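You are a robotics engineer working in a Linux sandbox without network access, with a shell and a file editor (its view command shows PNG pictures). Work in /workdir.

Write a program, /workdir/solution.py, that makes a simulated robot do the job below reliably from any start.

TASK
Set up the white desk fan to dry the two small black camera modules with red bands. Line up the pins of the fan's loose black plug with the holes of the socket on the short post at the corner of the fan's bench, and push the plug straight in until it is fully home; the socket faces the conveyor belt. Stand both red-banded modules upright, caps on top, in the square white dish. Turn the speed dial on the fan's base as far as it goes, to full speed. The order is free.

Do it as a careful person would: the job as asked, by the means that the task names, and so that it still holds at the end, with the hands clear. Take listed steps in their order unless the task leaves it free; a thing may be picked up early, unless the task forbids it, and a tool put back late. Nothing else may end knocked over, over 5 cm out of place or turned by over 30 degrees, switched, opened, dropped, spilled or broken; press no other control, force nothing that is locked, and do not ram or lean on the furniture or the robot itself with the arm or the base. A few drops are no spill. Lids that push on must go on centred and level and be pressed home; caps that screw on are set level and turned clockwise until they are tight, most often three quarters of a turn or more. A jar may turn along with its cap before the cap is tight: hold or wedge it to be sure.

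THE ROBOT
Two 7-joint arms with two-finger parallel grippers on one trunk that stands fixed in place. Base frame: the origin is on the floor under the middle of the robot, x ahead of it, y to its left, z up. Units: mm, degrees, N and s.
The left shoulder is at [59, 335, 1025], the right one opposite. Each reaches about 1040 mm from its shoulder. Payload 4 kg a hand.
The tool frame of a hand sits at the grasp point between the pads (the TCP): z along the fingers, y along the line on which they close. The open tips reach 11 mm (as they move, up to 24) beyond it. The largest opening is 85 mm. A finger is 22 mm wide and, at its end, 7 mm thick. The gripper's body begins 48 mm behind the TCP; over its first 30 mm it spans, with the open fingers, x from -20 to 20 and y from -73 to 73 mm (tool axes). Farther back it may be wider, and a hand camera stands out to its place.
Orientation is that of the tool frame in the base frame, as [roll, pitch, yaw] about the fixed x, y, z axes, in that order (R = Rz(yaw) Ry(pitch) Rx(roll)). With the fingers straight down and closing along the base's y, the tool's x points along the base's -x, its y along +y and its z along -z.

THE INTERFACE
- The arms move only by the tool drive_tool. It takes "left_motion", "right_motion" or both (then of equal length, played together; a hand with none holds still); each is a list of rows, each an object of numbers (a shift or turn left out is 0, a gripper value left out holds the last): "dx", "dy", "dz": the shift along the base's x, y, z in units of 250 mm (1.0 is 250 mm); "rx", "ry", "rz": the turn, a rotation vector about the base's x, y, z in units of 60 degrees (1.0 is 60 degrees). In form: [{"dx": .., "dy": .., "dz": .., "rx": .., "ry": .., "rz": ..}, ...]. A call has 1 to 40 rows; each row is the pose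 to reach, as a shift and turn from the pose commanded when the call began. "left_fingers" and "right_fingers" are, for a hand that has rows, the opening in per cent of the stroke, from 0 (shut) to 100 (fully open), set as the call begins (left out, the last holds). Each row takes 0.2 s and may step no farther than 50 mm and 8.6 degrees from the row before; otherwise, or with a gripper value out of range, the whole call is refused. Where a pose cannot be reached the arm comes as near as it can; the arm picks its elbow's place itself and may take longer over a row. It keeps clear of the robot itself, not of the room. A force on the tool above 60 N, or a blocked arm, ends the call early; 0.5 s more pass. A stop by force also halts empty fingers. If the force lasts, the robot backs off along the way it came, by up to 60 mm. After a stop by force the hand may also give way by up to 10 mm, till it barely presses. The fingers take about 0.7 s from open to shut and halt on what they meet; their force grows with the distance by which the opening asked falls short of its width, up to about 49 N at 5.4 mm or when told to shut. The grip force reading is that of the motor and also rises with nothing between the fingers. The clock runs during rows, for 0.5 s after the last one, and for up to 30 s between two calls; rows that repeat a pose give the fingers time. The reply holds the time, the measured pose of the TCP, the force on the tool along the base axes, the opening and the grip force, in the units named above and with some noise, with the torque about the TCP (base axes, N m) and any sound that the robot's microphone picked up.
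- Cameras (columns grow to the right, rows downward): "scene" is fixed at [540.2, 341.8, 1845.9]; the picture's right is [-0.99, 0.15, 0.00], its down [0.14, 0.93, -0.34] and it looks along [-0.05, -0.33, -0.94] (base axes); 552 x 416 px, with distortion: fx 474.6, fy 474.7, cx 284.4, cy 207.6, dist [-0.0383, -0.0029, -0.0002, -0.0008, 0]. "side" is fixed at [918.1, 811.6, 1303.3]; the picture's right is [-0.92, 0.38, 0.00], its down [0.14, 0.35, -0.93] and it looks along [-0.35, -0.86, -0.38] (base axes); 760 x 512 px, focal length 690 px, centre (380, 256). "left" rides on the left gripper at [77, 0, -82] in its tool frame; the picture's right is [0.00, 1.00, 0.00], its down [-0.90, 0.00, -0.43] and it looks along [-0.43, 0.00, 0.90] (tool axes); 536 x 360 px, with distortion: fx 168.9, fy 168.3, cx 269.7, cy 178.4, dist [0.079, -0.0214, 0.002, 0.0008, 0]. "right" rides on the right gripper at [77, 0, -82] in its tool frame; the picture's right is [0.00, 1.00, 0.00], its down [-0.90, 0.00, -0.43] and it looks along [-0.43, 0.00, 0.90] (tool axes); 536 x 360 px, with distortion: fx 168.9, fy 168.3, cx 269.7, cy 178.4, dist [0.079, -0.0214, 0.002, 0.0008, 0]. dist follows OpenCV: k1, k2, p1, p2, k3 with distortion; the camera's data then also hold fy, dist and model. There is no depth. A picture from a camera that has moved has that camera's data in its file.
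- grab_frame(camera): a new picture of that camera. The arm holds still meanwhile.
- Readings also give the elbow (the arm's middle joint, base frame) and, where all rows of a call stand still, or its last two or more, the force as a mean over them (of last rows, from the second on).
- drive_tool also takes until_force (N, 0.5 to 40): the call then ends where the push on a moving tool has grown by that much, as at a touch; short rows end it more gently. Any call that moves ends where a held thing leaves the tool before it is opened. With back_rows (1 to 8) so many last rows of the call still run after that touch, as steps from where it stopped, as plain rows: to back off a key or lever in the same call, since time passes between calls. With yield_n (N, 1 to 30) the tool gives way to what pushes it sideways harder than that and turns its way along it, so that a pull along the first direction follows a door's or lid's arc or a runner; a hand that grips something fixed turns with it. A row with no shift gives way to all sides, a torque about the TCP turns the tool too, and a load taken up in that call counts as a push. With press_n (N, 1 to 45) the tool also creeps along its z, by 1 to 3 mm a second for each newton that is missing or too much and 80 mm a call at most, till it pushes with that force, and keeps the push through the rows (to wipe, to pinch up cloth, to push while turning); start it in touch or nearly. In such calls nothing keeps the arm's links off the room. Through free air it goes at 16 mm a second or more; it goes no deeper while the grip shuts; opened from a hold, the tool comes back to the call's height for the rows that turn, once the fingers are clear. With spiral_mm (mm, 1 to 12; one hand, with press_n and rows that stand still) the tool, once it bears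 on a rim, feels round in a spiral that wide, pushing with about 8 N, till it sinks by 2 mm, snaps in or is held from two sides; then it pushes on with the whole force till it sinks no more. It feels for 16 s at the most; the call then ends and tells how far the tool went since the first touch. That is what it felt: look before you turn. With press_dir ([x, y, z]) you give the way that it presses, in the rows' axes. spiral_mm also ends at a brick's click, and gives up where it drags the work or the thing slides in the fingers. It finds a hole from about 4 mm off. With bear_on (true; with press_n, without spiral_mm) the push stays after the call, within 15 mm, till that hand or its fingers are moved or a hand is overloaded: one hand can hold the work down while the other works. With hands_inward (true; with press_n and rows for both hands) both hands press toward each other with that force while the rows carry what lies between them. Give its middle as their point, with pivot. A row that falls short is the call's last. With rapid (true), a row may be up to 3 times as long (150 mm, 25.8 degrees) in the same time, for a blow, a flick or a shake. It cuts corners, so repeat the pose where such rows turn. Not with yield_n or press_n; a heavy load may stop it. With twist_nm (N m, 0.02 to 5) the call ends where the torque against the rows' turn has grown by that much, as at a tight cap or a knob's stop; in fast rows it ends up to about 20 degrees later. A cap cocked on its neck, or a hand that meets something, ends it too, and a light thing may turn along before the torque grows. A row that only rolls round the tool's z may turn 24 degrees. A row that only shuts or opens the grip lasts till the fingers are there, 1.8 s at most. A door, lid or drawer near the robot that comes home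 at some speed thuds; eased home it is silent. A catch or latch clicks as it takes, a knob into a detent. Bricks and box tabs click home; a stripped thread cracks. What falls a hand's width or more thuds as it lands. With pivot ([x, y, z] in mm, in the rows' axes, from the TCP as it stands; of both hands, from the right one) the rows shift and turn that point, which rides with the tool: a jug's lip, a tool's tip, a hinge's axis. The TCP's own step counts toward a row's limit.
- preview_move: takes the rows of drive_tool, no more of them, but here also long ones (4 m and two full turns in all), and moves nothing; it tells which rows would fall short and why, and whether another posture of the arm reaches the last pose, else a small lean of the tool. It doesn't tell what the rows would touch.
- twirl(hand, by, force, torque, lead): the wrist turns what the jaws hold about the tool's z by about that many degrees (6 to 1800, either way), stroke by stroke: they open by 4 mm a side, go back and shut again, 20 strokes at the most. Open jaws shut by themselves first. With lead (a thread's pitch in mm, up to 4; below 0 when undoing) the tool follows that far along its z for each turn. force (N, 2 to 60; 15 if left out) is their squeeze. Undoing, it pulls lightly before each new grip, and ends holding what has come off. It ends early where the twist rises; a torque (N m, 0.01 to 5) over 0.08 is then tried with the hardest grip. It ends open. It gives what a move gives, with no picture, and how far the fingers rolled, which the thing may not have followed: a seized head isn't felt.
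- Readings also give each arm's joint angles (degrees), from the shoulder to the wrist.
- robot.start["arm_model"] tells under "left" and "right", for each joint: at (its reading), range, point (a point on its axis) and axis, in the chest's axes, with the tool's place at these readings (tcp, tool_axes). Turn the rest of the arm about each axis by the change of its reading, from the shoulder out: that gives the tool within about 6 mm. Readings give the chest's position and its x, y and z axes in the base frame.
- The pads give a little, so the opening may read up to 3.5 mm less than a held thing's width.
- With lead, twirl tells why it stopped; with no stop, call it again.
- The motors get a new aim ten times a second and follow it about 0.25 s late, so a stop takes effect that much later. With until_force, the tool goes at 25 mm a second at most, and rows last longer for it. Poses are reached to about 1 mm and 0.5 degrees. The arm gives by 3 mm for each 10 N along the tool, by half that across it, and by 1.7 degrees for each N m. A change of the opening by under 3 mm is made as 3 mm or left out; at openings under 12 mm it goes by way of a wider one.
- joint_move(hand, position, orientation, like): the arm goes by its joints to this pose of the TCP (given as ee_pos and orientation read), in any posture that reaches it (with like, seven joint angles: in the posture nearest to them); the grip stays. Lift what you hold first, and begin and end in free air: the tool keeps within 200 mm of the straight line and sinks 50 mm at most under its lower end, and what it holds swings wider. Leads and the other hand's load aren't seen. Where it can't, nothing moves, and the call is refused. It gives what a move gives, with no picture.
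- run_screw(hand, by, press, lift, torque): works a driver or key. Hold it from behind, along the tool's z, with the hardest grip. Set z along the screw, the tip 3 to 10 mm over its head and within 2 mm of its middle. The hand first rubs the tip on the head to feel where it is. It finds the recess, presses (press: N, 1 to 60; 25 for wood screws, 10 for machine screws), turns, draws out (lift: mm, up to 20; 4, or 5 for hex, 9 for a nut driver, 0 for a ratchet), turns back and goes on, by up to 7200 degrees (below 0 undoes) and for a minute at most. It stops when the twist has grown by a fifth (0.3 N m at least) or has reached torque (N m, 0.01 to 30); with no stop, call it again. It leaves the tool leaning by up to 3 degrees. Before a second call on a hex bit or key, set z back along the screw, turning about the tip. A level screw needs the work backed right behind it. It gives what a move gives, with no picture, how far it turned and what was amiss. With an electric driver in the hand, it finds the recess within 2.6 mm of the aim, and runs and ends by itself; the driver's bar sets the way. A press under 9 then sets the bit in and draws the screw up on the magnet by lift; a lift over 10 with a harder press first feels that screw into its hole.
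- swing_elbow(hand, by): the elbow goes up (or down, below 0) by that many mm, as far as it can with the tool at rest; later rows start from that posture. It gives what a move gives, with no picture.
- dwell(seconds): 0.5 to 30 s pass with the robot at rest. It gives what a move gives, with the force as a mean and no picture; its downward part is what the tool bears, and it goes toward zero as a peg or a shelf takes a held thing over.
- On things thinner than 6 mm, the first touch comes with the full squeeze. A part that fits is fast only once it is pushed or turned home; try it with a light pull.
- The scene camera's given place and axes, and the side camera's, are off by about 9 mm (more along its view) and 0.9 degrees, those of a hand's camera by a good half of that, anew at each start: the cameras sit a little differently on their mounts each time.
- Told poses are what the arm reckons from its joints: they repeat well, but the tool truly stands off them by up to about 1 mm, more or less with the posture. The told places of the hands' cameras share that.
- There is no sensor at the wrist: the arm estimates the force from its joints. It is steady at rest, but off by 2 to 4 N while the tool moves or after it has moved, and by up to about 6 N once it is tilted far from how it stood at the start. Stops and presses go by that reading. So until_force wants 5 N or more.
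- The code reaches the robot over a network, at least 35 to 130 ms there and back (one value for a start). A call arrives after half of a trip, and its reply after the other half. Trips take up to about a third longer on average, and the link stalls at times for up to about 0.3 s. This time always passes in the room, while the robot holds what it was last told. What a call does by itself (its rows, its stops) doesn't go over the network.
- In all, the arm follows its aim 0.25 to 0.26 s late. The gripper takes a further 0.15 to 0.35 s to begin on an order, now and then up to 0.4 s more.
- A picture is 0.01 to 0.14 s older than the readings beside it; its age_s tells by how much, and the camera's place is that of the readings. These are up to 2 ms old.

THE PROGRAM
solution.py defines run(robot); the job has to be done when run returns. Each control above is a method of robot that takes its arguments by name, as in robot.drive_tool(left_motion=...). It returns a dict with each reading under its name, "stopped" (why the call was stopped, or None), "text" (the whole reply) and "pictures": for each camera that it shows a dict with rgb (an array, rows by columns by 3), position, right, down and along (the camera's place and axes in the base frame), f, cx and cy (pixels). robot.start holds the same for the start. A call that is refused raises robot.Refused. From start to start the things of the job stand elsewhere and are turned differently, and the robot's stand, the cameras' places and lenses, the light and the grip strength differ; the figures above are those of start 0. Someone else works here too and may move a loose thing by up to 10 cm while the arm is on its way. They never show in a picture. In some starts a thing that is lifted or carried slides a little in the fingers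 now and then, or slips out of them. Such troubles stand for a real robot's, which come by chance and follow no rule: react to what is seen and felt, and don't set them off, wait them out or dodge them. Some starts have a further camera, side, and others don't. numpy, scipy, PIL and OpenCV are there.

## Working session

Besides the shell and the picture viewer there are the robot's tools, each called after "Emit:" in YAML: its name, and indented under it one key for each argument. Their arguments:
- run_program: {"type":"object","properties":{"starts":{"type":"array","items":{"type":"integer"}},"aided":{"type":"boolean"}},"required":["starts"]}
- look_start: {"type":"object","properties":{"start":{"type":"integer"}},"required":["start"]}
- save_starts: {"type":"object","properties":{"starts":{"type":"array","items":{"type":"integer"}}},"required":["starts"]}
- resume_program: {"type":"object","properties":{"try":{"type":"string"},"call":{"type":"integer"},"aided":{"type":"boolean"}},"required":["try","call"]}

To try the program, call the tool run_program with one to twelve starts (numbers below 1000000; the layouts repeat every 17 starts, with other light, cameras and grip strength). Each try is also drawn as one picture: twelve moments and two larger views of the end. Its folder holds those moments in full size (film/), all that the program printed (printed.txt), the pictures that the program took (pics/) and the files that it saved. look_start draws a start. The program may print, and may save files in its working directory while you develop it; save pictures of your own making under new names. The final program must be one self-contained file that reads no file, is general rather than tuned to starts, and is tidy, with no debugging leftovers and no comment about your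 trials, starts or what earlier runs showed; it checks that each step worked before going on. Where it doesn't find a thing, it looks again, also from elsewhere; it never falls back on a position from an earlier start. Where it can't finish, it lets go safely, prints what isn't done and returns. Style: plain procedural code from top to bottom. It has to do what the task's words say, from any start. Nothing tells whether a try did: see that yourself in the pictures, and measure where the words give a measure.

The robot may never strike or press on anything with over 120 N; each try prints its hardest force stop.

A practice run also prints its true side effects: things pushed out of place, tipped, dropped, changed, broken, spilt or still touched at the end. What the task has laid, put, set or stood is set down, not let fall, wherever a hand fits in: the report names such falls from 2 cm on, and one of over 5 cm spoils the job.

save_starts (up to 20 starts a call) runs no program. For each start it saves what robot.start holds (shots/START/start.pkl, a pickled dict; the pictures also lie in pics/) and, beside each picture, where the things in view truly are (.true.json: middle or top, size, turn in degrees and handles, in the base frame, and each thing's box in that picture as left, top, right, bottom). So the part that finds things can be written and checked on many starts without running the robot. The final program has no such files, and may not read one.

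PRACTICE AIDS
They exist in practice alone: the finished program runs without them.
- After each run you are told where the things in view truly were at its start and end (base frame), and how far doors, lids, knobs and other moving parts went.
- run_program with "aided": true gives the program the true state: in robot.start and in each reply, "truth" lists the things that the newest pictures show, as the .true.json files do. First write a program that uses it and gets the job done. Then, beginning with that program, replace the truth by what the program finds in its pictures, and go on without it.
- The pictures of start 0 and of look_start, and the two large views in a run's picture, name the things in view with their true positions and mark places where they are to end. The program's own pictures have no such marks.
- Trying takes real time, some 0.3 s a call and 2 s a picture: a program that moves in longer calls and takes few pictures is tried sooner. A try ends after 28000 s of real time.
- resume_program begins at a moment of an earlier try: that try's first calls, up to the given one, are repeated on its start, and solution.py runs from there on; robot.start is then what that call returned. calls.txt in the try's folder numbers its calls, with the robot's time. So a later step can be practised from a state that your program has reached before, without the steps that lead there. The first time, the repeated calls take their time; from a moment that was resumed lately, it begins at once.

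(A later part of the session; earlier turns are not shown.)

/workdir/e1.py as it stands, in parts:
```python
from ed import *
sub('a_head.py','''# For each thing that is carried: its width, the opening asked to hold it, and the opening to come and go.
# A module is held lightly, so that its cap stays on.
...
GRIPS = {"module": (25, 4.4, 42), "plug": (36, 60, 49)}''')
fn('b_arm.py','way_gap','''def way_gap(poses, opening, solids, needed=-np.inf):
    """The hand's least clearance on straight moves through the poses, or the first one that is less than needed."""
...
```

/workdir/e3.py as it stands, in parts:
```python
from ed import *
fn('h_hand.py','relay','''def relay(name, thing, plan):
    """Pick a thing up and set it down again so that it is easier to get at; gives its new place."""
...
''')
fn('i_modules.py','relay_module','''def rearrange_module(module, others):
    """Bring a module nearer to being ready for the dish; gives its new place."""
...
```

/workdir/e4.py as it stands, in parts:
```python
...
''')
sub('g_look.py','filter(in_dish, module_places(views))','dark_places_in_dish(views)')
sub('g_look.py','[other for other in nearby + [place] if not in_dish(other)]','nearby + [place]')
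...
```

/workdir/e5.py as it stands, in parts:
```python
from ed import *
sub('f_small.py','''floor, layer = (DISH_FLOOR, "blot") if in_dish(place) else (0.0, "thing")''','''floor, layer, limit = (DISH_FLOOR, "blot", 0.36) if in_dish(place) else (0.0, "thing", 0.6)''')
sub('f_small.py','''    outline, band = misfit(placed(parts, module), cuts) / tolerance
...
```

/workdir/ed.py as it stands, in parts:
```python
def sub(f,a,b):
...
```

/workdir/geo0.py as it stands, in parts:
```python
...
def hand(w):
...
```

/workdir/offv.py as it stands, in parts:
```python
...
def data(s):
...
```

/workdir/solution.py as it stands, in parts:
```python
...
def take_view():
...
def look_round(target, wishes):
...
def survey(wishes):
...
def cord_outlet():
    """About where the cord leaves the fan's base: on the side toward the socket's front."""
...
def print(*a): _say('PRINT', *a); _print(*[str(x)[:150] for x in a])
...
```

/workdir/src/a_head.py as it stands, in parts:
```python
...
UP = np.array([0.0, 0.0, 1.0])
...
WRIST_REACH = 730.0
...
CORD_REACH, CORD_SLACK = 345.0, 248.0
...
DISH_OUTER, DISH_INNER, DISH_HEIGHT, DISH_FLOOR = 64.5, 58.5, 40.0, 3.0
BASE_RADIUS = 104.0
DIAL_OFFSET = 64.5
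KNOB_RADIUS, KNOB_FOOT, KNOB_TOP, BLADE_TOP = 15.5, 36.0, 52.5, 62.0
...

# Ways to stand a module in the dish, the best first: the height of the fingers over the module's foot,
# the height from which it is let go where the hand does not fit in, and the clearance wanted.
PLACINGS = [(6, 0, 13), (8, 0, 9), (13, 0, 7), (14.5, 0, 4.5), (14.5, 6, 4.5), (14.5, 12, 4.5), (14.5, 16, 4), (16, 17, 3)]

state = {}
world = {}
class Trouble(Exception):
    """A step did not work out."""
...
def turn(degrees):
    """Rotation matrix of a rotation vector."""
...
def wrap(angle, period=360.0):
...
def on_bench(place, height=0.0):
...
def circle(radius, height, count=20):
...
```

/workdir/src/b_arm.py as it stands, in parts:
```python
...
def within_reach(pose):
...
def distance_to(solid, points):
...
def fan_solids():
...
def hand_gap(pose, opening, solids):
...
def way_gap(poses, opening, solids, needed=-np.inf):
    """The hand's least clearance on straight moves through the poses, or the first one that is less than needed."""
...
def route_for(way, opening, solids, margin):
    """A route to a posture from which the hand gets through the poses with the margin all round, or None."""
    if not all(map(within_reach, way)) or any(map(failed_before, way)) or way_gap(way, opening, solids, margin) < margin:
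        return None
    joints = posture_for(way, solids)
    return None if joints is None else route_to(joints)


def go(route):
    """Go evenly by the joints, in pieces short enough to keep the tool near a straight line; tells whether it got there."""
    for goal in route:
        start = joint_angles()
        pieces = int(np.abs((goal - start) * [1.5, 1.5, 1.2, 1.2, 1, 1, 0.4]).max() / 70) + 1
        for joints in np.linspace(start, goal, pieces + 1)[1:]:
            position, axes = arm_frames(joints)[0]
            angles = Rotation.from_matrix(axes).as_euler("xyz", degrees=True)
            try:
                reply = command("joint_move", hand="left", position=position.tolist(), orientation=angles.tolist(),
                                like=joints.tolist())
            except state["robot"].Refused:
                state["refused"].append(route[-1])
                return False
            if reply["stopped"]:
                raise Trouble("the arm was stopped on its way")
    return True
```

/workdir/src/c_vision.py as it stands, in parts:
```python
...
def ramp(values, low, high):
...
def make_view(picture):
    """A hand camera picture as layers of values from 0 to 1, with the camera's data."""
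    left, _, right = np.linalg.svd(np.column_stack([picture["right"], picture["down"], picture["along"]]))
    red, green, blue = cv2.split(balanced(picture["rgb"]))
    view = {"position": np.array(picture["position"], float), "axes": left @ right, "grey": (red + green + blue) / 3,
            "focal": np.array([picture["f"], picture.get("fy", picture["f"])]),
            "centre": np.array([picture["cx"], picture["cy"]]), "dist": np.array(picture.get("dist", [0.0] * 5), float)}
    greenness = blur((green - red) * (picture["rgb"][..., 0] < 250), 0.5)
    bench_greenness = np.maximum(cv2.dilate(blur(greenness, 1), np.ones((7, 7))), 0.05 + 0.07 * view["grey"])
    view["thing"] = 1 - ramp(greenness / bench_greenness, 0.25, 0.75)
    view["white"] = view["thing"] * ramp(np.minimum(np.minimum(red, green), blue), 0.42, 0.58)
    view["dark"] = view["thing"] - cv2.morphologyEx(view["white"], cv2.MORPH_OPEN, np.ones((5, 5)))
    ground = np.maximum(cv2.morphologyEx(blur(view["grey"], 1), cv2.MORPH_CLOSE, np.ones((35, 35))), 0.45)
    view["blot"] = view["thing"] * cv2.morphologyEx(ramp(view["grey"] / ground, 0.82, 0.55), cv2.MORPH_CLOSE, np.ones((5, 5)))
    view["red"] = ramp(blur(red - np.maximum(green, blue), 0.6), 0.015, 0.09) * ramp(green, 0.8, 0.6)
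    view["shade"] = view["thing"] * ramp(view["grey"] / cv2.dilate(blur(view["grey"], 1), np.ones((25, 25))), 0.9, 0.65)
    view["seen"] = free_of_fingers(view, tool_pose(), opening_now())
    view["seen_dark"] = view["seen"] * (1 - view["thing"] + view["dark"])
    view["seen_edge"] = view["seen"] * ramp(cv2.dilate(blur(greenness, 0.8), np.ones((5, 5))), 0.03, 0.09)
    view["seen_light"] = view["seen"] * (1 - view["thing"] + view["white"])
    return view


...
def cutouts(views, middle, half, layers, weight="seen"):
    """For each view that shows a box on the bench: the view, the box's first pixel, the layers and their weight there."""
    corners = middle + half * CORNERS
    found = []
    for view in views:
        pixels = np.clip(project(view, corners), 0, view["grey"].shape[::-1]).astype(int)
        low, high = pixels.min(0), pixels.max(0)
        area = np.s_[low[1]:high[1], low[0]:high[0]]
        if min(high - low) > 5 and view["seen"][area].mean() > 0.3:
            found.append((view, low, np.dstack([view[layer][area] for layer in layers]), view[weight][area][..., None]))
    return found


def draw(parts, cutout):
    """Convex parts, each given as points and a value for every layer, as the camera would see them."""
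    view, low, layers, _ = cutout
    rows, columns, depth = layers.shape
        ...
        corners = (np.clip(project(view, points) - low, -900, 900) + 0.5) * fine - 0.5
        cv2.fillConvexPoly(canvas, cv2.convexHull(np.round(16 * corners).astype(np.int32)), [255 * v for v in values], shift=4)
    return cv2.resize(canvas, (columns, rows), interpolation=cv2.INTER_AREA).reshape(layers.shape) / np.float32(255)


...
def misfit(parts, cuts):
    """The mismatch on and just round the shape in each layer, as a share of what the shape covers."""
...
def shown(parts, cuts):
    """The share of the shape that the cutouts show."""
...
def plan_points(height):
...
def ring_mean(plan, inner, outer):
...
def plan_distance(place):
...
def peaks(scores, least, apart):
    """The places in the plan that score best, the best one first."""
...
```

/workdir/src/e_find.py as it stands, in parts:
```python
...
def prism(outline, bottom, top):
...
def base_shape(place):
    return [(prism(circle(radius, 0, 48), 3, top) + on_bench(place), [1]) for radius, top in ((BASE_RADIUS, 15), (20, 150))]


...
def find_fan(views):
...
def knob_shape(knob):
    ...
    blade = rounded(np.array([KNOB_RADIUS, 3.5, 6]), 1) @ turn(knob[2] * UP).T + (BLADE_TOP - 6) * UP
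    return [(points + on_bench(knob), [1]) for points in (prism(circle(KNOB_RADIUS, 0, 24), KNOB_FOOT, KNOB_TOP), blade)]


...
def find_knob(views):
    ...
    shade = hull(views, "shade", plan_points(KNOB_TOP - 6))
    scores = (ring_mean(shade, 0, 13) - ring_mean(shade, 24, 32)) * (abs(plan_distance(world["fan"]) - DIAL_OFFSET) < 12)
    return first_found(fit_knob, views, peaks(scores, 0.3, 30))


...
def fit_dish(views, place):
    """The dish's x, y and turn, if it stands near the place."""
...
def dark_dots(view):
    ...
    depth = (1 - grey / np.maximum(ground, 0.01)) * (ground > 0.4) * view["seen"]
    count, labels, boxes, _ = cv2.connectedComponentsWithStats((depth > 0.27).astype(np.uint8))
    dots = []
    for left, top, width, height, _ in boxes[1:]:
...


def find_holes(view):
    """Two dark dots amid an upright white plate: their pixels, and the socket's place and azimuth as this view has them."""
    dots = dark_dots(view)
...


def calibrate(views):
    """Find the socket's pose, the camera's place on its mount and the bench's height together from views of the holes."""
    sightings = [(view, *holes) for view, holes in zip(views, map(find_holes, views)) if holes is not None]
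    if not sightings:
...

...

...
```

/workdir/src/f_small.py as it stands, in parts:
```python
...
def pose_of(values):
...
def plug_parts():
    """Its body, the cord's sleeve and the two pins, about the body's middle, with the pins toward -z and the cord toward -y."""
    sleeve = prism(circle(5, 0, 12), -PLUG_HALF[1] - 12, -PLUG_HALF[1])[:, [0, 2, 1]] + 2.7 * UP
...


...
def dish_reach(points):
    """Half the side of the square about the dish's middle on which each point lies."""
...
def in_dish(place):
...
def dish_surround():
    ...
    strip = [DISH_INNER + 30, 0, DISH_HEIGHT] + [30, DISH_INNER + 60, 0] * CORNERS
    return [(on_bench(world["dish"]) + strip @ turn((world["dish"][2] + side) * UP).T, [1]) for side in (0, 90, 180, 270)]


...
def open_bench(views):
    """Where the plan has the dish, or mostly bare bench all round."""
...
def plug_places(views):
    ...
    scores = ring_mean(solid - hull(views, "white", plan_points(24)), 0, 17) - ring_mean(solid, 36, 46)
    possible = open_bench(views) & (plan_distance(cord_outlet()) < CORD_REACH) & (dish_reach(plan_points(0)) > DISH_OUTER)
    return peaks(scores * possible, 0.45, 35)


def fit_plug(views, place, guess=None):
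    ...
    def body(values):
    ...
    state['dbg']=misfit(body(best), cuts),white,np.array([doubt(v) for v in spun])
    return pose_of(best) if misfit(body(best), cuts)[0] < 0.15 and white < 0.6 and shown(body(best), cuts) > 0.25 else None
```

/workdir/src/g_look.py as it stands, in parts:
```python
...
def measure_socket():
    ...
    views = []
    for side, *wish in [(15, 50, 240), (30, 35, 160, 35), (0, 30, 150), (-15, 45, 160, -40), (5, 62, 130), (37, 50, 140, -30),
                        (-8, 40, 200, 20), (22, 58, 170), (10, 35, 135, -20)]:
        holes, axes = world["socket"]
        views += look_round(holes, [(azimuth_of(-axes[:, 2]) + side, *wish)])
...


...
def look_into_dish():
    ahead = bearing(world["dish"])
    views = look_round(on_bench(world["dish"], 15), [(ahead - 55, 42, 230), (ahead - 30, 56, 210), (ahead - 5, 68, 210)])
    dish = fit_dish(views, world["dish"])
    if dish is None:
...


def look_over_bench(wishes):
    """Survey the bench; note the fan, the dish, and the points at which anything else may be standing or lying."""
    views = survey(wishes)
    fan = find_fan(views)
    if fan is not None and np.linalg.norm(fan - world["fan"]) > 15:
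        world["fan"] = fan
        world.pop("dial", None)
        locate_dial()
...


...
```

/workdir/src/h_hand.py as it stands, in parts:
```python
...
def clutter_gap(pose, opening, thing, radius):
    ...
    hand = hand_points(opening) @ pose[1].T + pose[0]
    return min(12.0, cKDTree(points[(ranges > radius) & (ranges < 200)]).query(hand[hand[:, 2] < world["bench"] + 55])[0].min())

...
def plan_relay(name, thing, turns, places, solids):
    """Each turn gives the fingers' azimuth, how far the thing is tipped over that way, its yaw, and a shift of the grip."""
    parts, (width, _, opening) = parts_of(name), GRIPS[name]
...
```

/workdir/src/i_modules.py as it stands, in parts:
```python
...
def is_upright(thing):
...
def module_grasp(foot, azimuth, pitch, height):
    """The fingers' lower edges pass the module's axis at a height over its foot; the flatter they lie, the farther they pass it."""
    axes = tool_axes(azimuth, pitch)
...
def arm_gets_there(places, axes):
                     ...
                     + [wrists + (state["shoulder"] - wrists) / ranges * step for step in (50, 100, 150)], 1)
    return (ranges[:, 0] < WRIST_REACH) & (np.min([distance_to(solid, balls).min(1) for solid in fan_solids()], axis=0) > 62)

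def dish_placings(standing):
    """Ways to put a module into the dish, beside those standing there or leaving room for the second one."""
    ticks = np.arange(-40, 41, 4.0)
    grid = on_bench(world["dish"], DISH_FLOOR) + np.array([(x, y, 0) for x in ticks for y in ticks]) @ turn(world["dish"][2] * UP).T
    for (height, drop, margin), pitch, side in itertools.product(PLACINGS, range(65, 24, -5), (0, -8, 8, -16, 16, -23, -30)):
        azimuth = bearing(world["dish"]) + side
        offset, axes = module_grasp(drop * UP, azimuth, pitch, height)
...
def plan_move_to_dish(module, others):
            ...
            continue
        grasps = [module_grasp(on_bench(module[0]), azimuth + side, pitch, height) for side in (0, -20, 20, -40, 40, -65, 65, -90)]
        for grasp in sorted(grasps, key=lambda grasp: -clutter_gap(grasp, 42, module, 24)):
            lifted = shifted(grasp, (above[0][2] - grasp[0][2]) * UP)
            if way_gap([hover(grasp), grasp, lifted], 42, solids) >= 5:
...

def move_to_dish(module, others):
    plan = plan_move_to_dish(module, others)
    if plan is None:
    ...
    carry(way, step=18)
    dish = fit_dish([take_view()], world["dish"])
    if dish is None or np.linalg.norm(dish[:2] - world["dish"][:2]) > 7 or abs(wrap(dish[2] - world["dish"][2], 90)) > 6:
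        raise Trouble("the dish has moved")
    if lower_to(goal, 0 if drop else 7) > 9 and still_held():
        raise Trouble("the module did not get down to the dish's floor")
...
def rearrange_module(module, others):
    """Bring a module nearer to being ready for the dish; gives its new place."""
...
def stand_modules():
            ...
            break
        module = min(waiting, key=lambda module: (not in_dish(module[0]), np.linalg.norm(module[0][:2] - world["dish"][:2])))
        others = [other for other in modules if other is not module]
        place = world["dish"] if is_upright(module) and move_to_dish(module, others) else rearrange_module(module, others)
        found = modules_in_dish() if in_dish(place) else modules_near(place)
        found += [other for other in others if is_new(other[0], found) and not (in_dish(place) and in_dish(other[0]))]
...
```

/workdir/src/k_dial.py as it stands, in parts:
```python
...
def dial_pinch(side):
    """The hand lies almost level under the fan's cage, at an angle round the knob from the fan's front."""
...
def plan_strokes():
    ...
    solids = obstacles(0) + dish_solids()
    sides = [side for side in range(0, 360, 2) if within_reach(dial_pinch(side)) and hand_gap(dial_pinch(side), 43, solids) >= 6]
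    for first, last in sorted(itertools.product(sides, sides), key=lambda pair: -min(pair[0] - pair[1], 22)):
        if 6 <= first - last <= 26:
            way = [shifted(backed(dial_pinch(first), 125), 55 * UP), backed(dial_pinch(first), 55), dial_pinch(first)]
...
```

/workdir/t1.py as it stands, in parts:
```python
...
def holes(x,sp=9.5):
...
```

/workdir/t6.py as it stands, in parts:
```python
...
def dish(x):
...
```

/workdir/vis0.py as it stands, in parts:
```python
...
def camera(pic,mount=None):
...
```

```bash
cd /workdir && cp -r src src_bak_035 && sed -i "/state\['dbg'\]\|state.setdefault('dbg'\|state\[\"dbg0\"\]\|state\['res'\]/d" src/*.py && python - <<'E'
from ed import sub, fn
sub('a_head.py','''PLACINGS = [(6, 0, 13), (8, 0, 9), (13, 0, 7), (14.5, 0, 4.5), (14.5, 6, 4.5), (14.5, 12, 4.5), (14.5, 16, 4), (16, 17, 3)]''',
'''PLACINGS = [(6, 0, 13), (8, 0, 9), (13, 0, 7), (14.5, 0, 4.5),
            (14.5, 6, 4.5), (14.5, 12, 4.5), (14.5, 16, 4), (16, 17, 3)]''')
sub('b_arm.py','''    if not all(map(within_reach, way)) or any(map(failed_before, way)) or way_gap(way, opening, solids, margin) < margin:
        return None
''','''    if not all(map(within_reach, way)) or any(map(failed_before, way)):
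        return None
    if way_gap(way, opening, solids, margin) < margin:
        return None
''')
sub('b_arm.py','"""Go evenly by the joints, in pieces short enough to keep the tool near a straight line; tells whether it got there."""',
'"""Go by the joints, in pieces short enough to keep the tool near a straight line; tells whether it got there."""')
sub('c_vision.py','''    view["blot"] = view["thing"] * cv2.morphologyEx(ramp(view["grey"] / ground, 0.82, 0.55), cv2.MORPH_CLOSE, np.ones((5, 5)))
''','''    darker = ramp(view["grey"] / ground, 0.82, 0.55)
    view["blot"] = view["thing"] * cv2.morphologyEx(darker, cv2.MORPH_CLOSE, np.ones((5, 5)))
''')
sub('c_vision.py','"""For each view that shows a box on the bench: the view, the box\'s first pixel, the layers and their weight there."""',
'"""For each view that shows a box on the bench: the view, the box\'s first pixel, its layers and their weight."""')
sub('c_vision.py','''        cv2.fillConvexPoly(canvas, cv2.convexHull(np.round(16 * corners).astype(np.int32)), [255 * v for v in values], shift=4)
''','''        outline = cv2.convexHull(np.round(16 * corners).astype(np.int32))
        cv2.fillConvexPoly(canvas, outline, [255 * value for value in values], shift=4)
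''')
sub('c_vision.py','''    """A hand camera picture as layers of values from 0 to 1, with the camera's data."""
''','''    """A hand camera picture as layers of values from 0 to 1, with the camera's data.

    "thing" is all that is not green bench; "blot" and "shade" are darker than what lies round them.
    The "seen" layers are weights: they leave out the fingers, and what would disturb a fit of that kind.
    """
''')
sub('e_find.py','''    return [(prism(circle(radius, 0, 48), 3, top) + on_bench(place), [1]) for radius, top in ((BASE_RADIUS, 15), (20, 150))]''',
'''    """The fan's base and the lower part of its stem."""
    return [(prism(circle(radius, 0, 48), 3, top) + on_bench(place), [1])
            for radius, top in ((BASE_RADIUS, 15), (20, 150))]''')
sub('e_find.py','''    return [(points + on_bench(knob), [1]) for points in (prism(circle(KNOB_RADIUS, 0, 24), KNOB_FOOT, KNOB_TOP), blade)]''',
'''    body = prism(circle(KNOB_RADIUS, 0, 24), KNOB_FOOT, KNOB_TOP)
    return [(points + on_bench(knob), [1]) for points in (body, blade)]''')
sub('e_find.py','''    scores = (ring_mean(shade, 0, 13) - ring_mean(shade, 24, 32)) * (abs(plan_distance(world["fan"]) - DIAL_OFFSET) < 12)
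''','''    possible = abs(plan_distance(world["fan"]) - DIAL_OFFSET) < 12
    scores = (ring_mean(shade, 0, 13) - ring_mean(shade, 24, 32)) * possible
''')
sub('e_find.py','''    count, labels, boxes, _ = cv2.connectedComponentsWithStats((depth > 0.27).astype(np.uint8))
''','''    boxes = cv2.connectedComponentsWithStats((depth > 0.27).astype(np.uint8))[2]
''')
sub('e_find.py','"""Two dark dots amid an upright white plate: their pixels, and the socket\'s place and azimuth as this view has them."""',
'"""Two dark dots amid an upright white plate: their pixels, and the socket\'s place and azimuth by this view."""')
sub('e_find.py','''    """Find the socket's pose, the camera's place on its mount and the bench's height together from views of the holes."""
''','''    """Fit the socket's pose, the camera's place on its mount and the bench's height to views of the holes.

    Gives the number of views that agree with the result.
    """
''')
sub('f_small.py','''"""Its body, the cord's sleeve and the two pins, about the body's middle, with the pins toward -z and the cord toward -y."""''',
'''"""Body, cord's sleeve and two pins, about the body's middle, with the pins toward -z and the cord toward -y."""''')
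sub('f_small.py','''    return [(on_bench(world["dish"]) + strip @ turn((world["dish"][2] + side) * UP).T, [1]) for side in (0, 90, 180, 270)]''',
'''    sides = world["dish"][2] + np.array([0, 90, 180, 270])
    return [(on_bench(world["dish"]) + strip @ turn(side * UP).T, [1]) for side in sides]''')
sub('f_small.py','''    possible = open_bench(views) & (plan_distance(cord_outlet()) < CORD_REACH) & (dish_reach(plan_points(0)) > DISH_OUTER)
    return peaks(scores * possible, 0.45, 35)''','''    possible = (plan_distance(cord_outlet()) < CORD_REACH) & (dish_reach(plan_points(0)) > DISH_OUTER)
    return peaks(scores * possible * open_bench(views), 0.45, 35)''')
sub('f_small.py','''    return pose_of(best) if misfit(body(best), cuts)[0] < 0.15 and white < 0.6 and shown(body(best), cuts) > 0.25 else None''',
'''    matches = misfit(body(best), cuts)[0] < 0.15 and shown(body(best), cuts) > 0.25
    return pose_of(best) if matches and white < 0.6 else None''')
sub('g_look.py','''    for side, *wish in [(15, 50, 240), (30, 35, 160, 35), (0, 30, 150), (-15, 45, 160, -40), (5, 62, 130), (37, 50, 140, -30),
                        (-8, 40, 200, 20), (22, 58, 170), (10, 35, 135, -20)]:
''','''    for side, *wish in SOCKET_VIEWS:
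''')
sub('a_head.py','''
# Ways to stand a module''','''
# Views of the socket: the angle to its axis, the elevation, the distance, and a roll of the camera.
SOCKET_VIEWS = [(15, 50, 240), (30, 35, 160, 35), (0, 30, 150), (-15, 45, 160, -40), (5, 62, 130),
                (37, 50, 140, -30), (-8, 40, 200, 20), (22, 58, 170), (10, 35, 135, -20)]

# Ways to stand a module''')
sub('g_look.py','''    views = look_round(on_bench(world["dish"], 15), [(ahead - 55, 42, 230), (ahead - 30, 56, 210), (ahead - 5, 68, 210)])
''','''    wishes = [(ahead - 55, 42, 230), (ahead - 30, 56, 210), (ahead - 5, 68, 210)]
    views = look_round(on_bench(world["dish"], 15), wishes)
''')
sub('g_look.py','''    views = survey(wishes)
    fan = find_fan(views)
''','''    views = survey(wishes)
    if not views:
        raise Trouble("the arm found no place to look from")
    fan = find_fan(views)
''')
sub('h_hand.py','''    return min(12.0, cKDTree(points[(ranges > radius) & (ranges < 200)]).query(hand[hand[:, 2] < world["bench"] + 55])[0].min())''',
'''    distances = cKDTree(points[(ranges > radius) & (ranges < 200)]).query(hand[hand[:, 2] < world["bench"] + 55])[0]
    return min(12.0, distances.min())''')
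sub('h_hand.py','''    """Each turn gives the fingers' azimuth, how far the thing is tipped over that way, its yaw, and a shift of the grip."""''',
'''    """Each turn gives the fingers' azimuth, how far the thing is tipped that way, its yaw, and the grip's shift."""''')
sub('i_modules.py','''    """The fingers' lower edges pass the module's axis at a height over its foot; the flatter they lie, the farther they pass it."""''',
'''    """The fingers' lower edges pass the module's axis at a height over its foot, the farther the flatter they lie."""''')
sub('i_modules.py','''    return (ranges[:, 0] < WRIST_REACH) & (np.min([distance_to(solid, balls).min(1) for solid in fan_solids()], axis=0) > 62)''',
'''    gaps = np.min([distance_to(solid, balls).min(1) for solid in fan_solids()], axis=0)
    return (ranges[:, 0] < WRIST_REACH) & (gaps > 62)''')
sub('i_modules.py','''    ticks = np.arange(-40, 41, 4.0)
    grid = on_bench(world["dish"], DISH_FLOOR) + np.array([(x, y, 0) for x in ticks for y in ticks]) @ turn(world["dish"][2] * UP).T
    for (height, drop, margin), pitch, side in itertools.product(PLACINGS, range(65, 24, -5), (0, -8, 8, -16, 16, -23, -30)):
''','''    ticks, sides = np.arange(-40, 41, 4.0), (0, -8, 8, -16, 16, -23, -30)
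    grid = np.array([(x, y, DISH_FLOOR) for x in ticks for y in ticks]) @ turn(world["dish"][2] * UP).T
    grid += on_bench(world["dish"])
    for (height, drop, margin), pitch, side in itertools.product(PLACINGS, range(65, 24, -5), sides):
''')
sub('i_modules.py','''        grasps = [module_grasp(on_bench(module[0]), azimuth + side, pitch, height) for side in (0, -20, 20, -40, 40, -65, 65, -90)]
''','''        grasps = [module_grasp(on_bench(module[0]), azimuth + side, pitch, height)
                  for side in (0, -20, 20, -40, 40, -65, 65, -90)]
''')
sub('i_modules.py','''    dish = fit_dish([take_view()], world["dish"])
    if dish is None or np.linalg.norm(dish[:2] - world["dish"][:2]) > 7 or abs(wrap(dish[2] - world["dish"][2], 90)) > 6:
        raise Trouble("the dish has moved")
''','''    if not dish_still_there():
        raise Trouble("the dish has moved")
''')
sub('i_modules.py','''def move_to_dish(module, others):
''','''def dish_still_there():
    before, now = world["dish"], fit_dish([take_view()], world["dish"])
    return now is not None and np.linalg.norm(now[:2] - before[:2]) <= 7 and abs(wrap(now[2] - before[2], 90)) <= 6


def move_to_dish(module, others):
''')
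sub('i_modules.py','''        module = min(waiting, key=lambda module: (not in_dish(module[0]), np.linalg.norm(module[0][:2] - world["dish"][:2])))
        others = [other for other in modules if other is not module]
        place = world["dish"] if is_upright(module) and move_to_dish(module, others) else rearrange_module(module, others)
''','''        module = min(waiting, key=lambda module: dish_reach(module[0]))
        others = [other for other in modules if other is not module]
        moved = is_upright(module) and move_to_dish(module, others)
        place = world["dish"] if moved else rearrange_module(module, others)
''')
sub('k_dial.py','''    sides = [side for side in range(0, 360, 2) if within_reach(dial_pinch(side)) and hand_gap(dial_pinch(side), 43, solids) >= 6]
''','''    sides = [side for side in range(0, 360, 2)
             if within_reach(dial_pinch(side)) and hand_gap(dial_pinch(side), 43, solids) >= 6]
''')
E
bash build.sh; awk 'length>120 {print FILENAME": "FNR": "length}' solution.py; python -m pyflakes solution.py 2>&1 | head; python - <<'E'
import re,ast
s=open('/workdir/solution.py').read()
t=ast.parse(s)
names=[n.name for n in t.body if isinstance(n,(ast.FunctionDef,ast.ClassDef))]
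for n in t.body:
    if isinstance(n,ast.Assign):
        for tg in n.targets:
            names+= [x.id for x in ast.walk(tg) if isinstance(x,ast.Name)]
print([n for n in names if len(re.findall(r'\b'+n+r'\b',s))<2])
print(len(s.splitlines()))
for k in sorted(set(re.findall(r'(?:state|world|view)\["(\w+)"\]',s))): print(k,len(re.findall('"'+k+'"',s)),end='; ')
E
```

```text
python3.13: No module named pyflakes
['run']
1791
aim 4; axes 3; bench 8; blot 6; camera 2; centre 3; chest 3; chest_axes 1; clutter 2; dark 2; dial 10; dish 22; dist 4; failed 2; fan 15; fan_azimuth 5; focal 4; free 2; grey 11; hands 3; held 12; home 10; model 2; mount 4; position 4; reading 8; red 3; refused 2; robot 5; seen 14; seen_dark 3; seen_edge 2; seen_light 2; shade 4; shoulder 6; socket 18; thing 17; white 8; 
```

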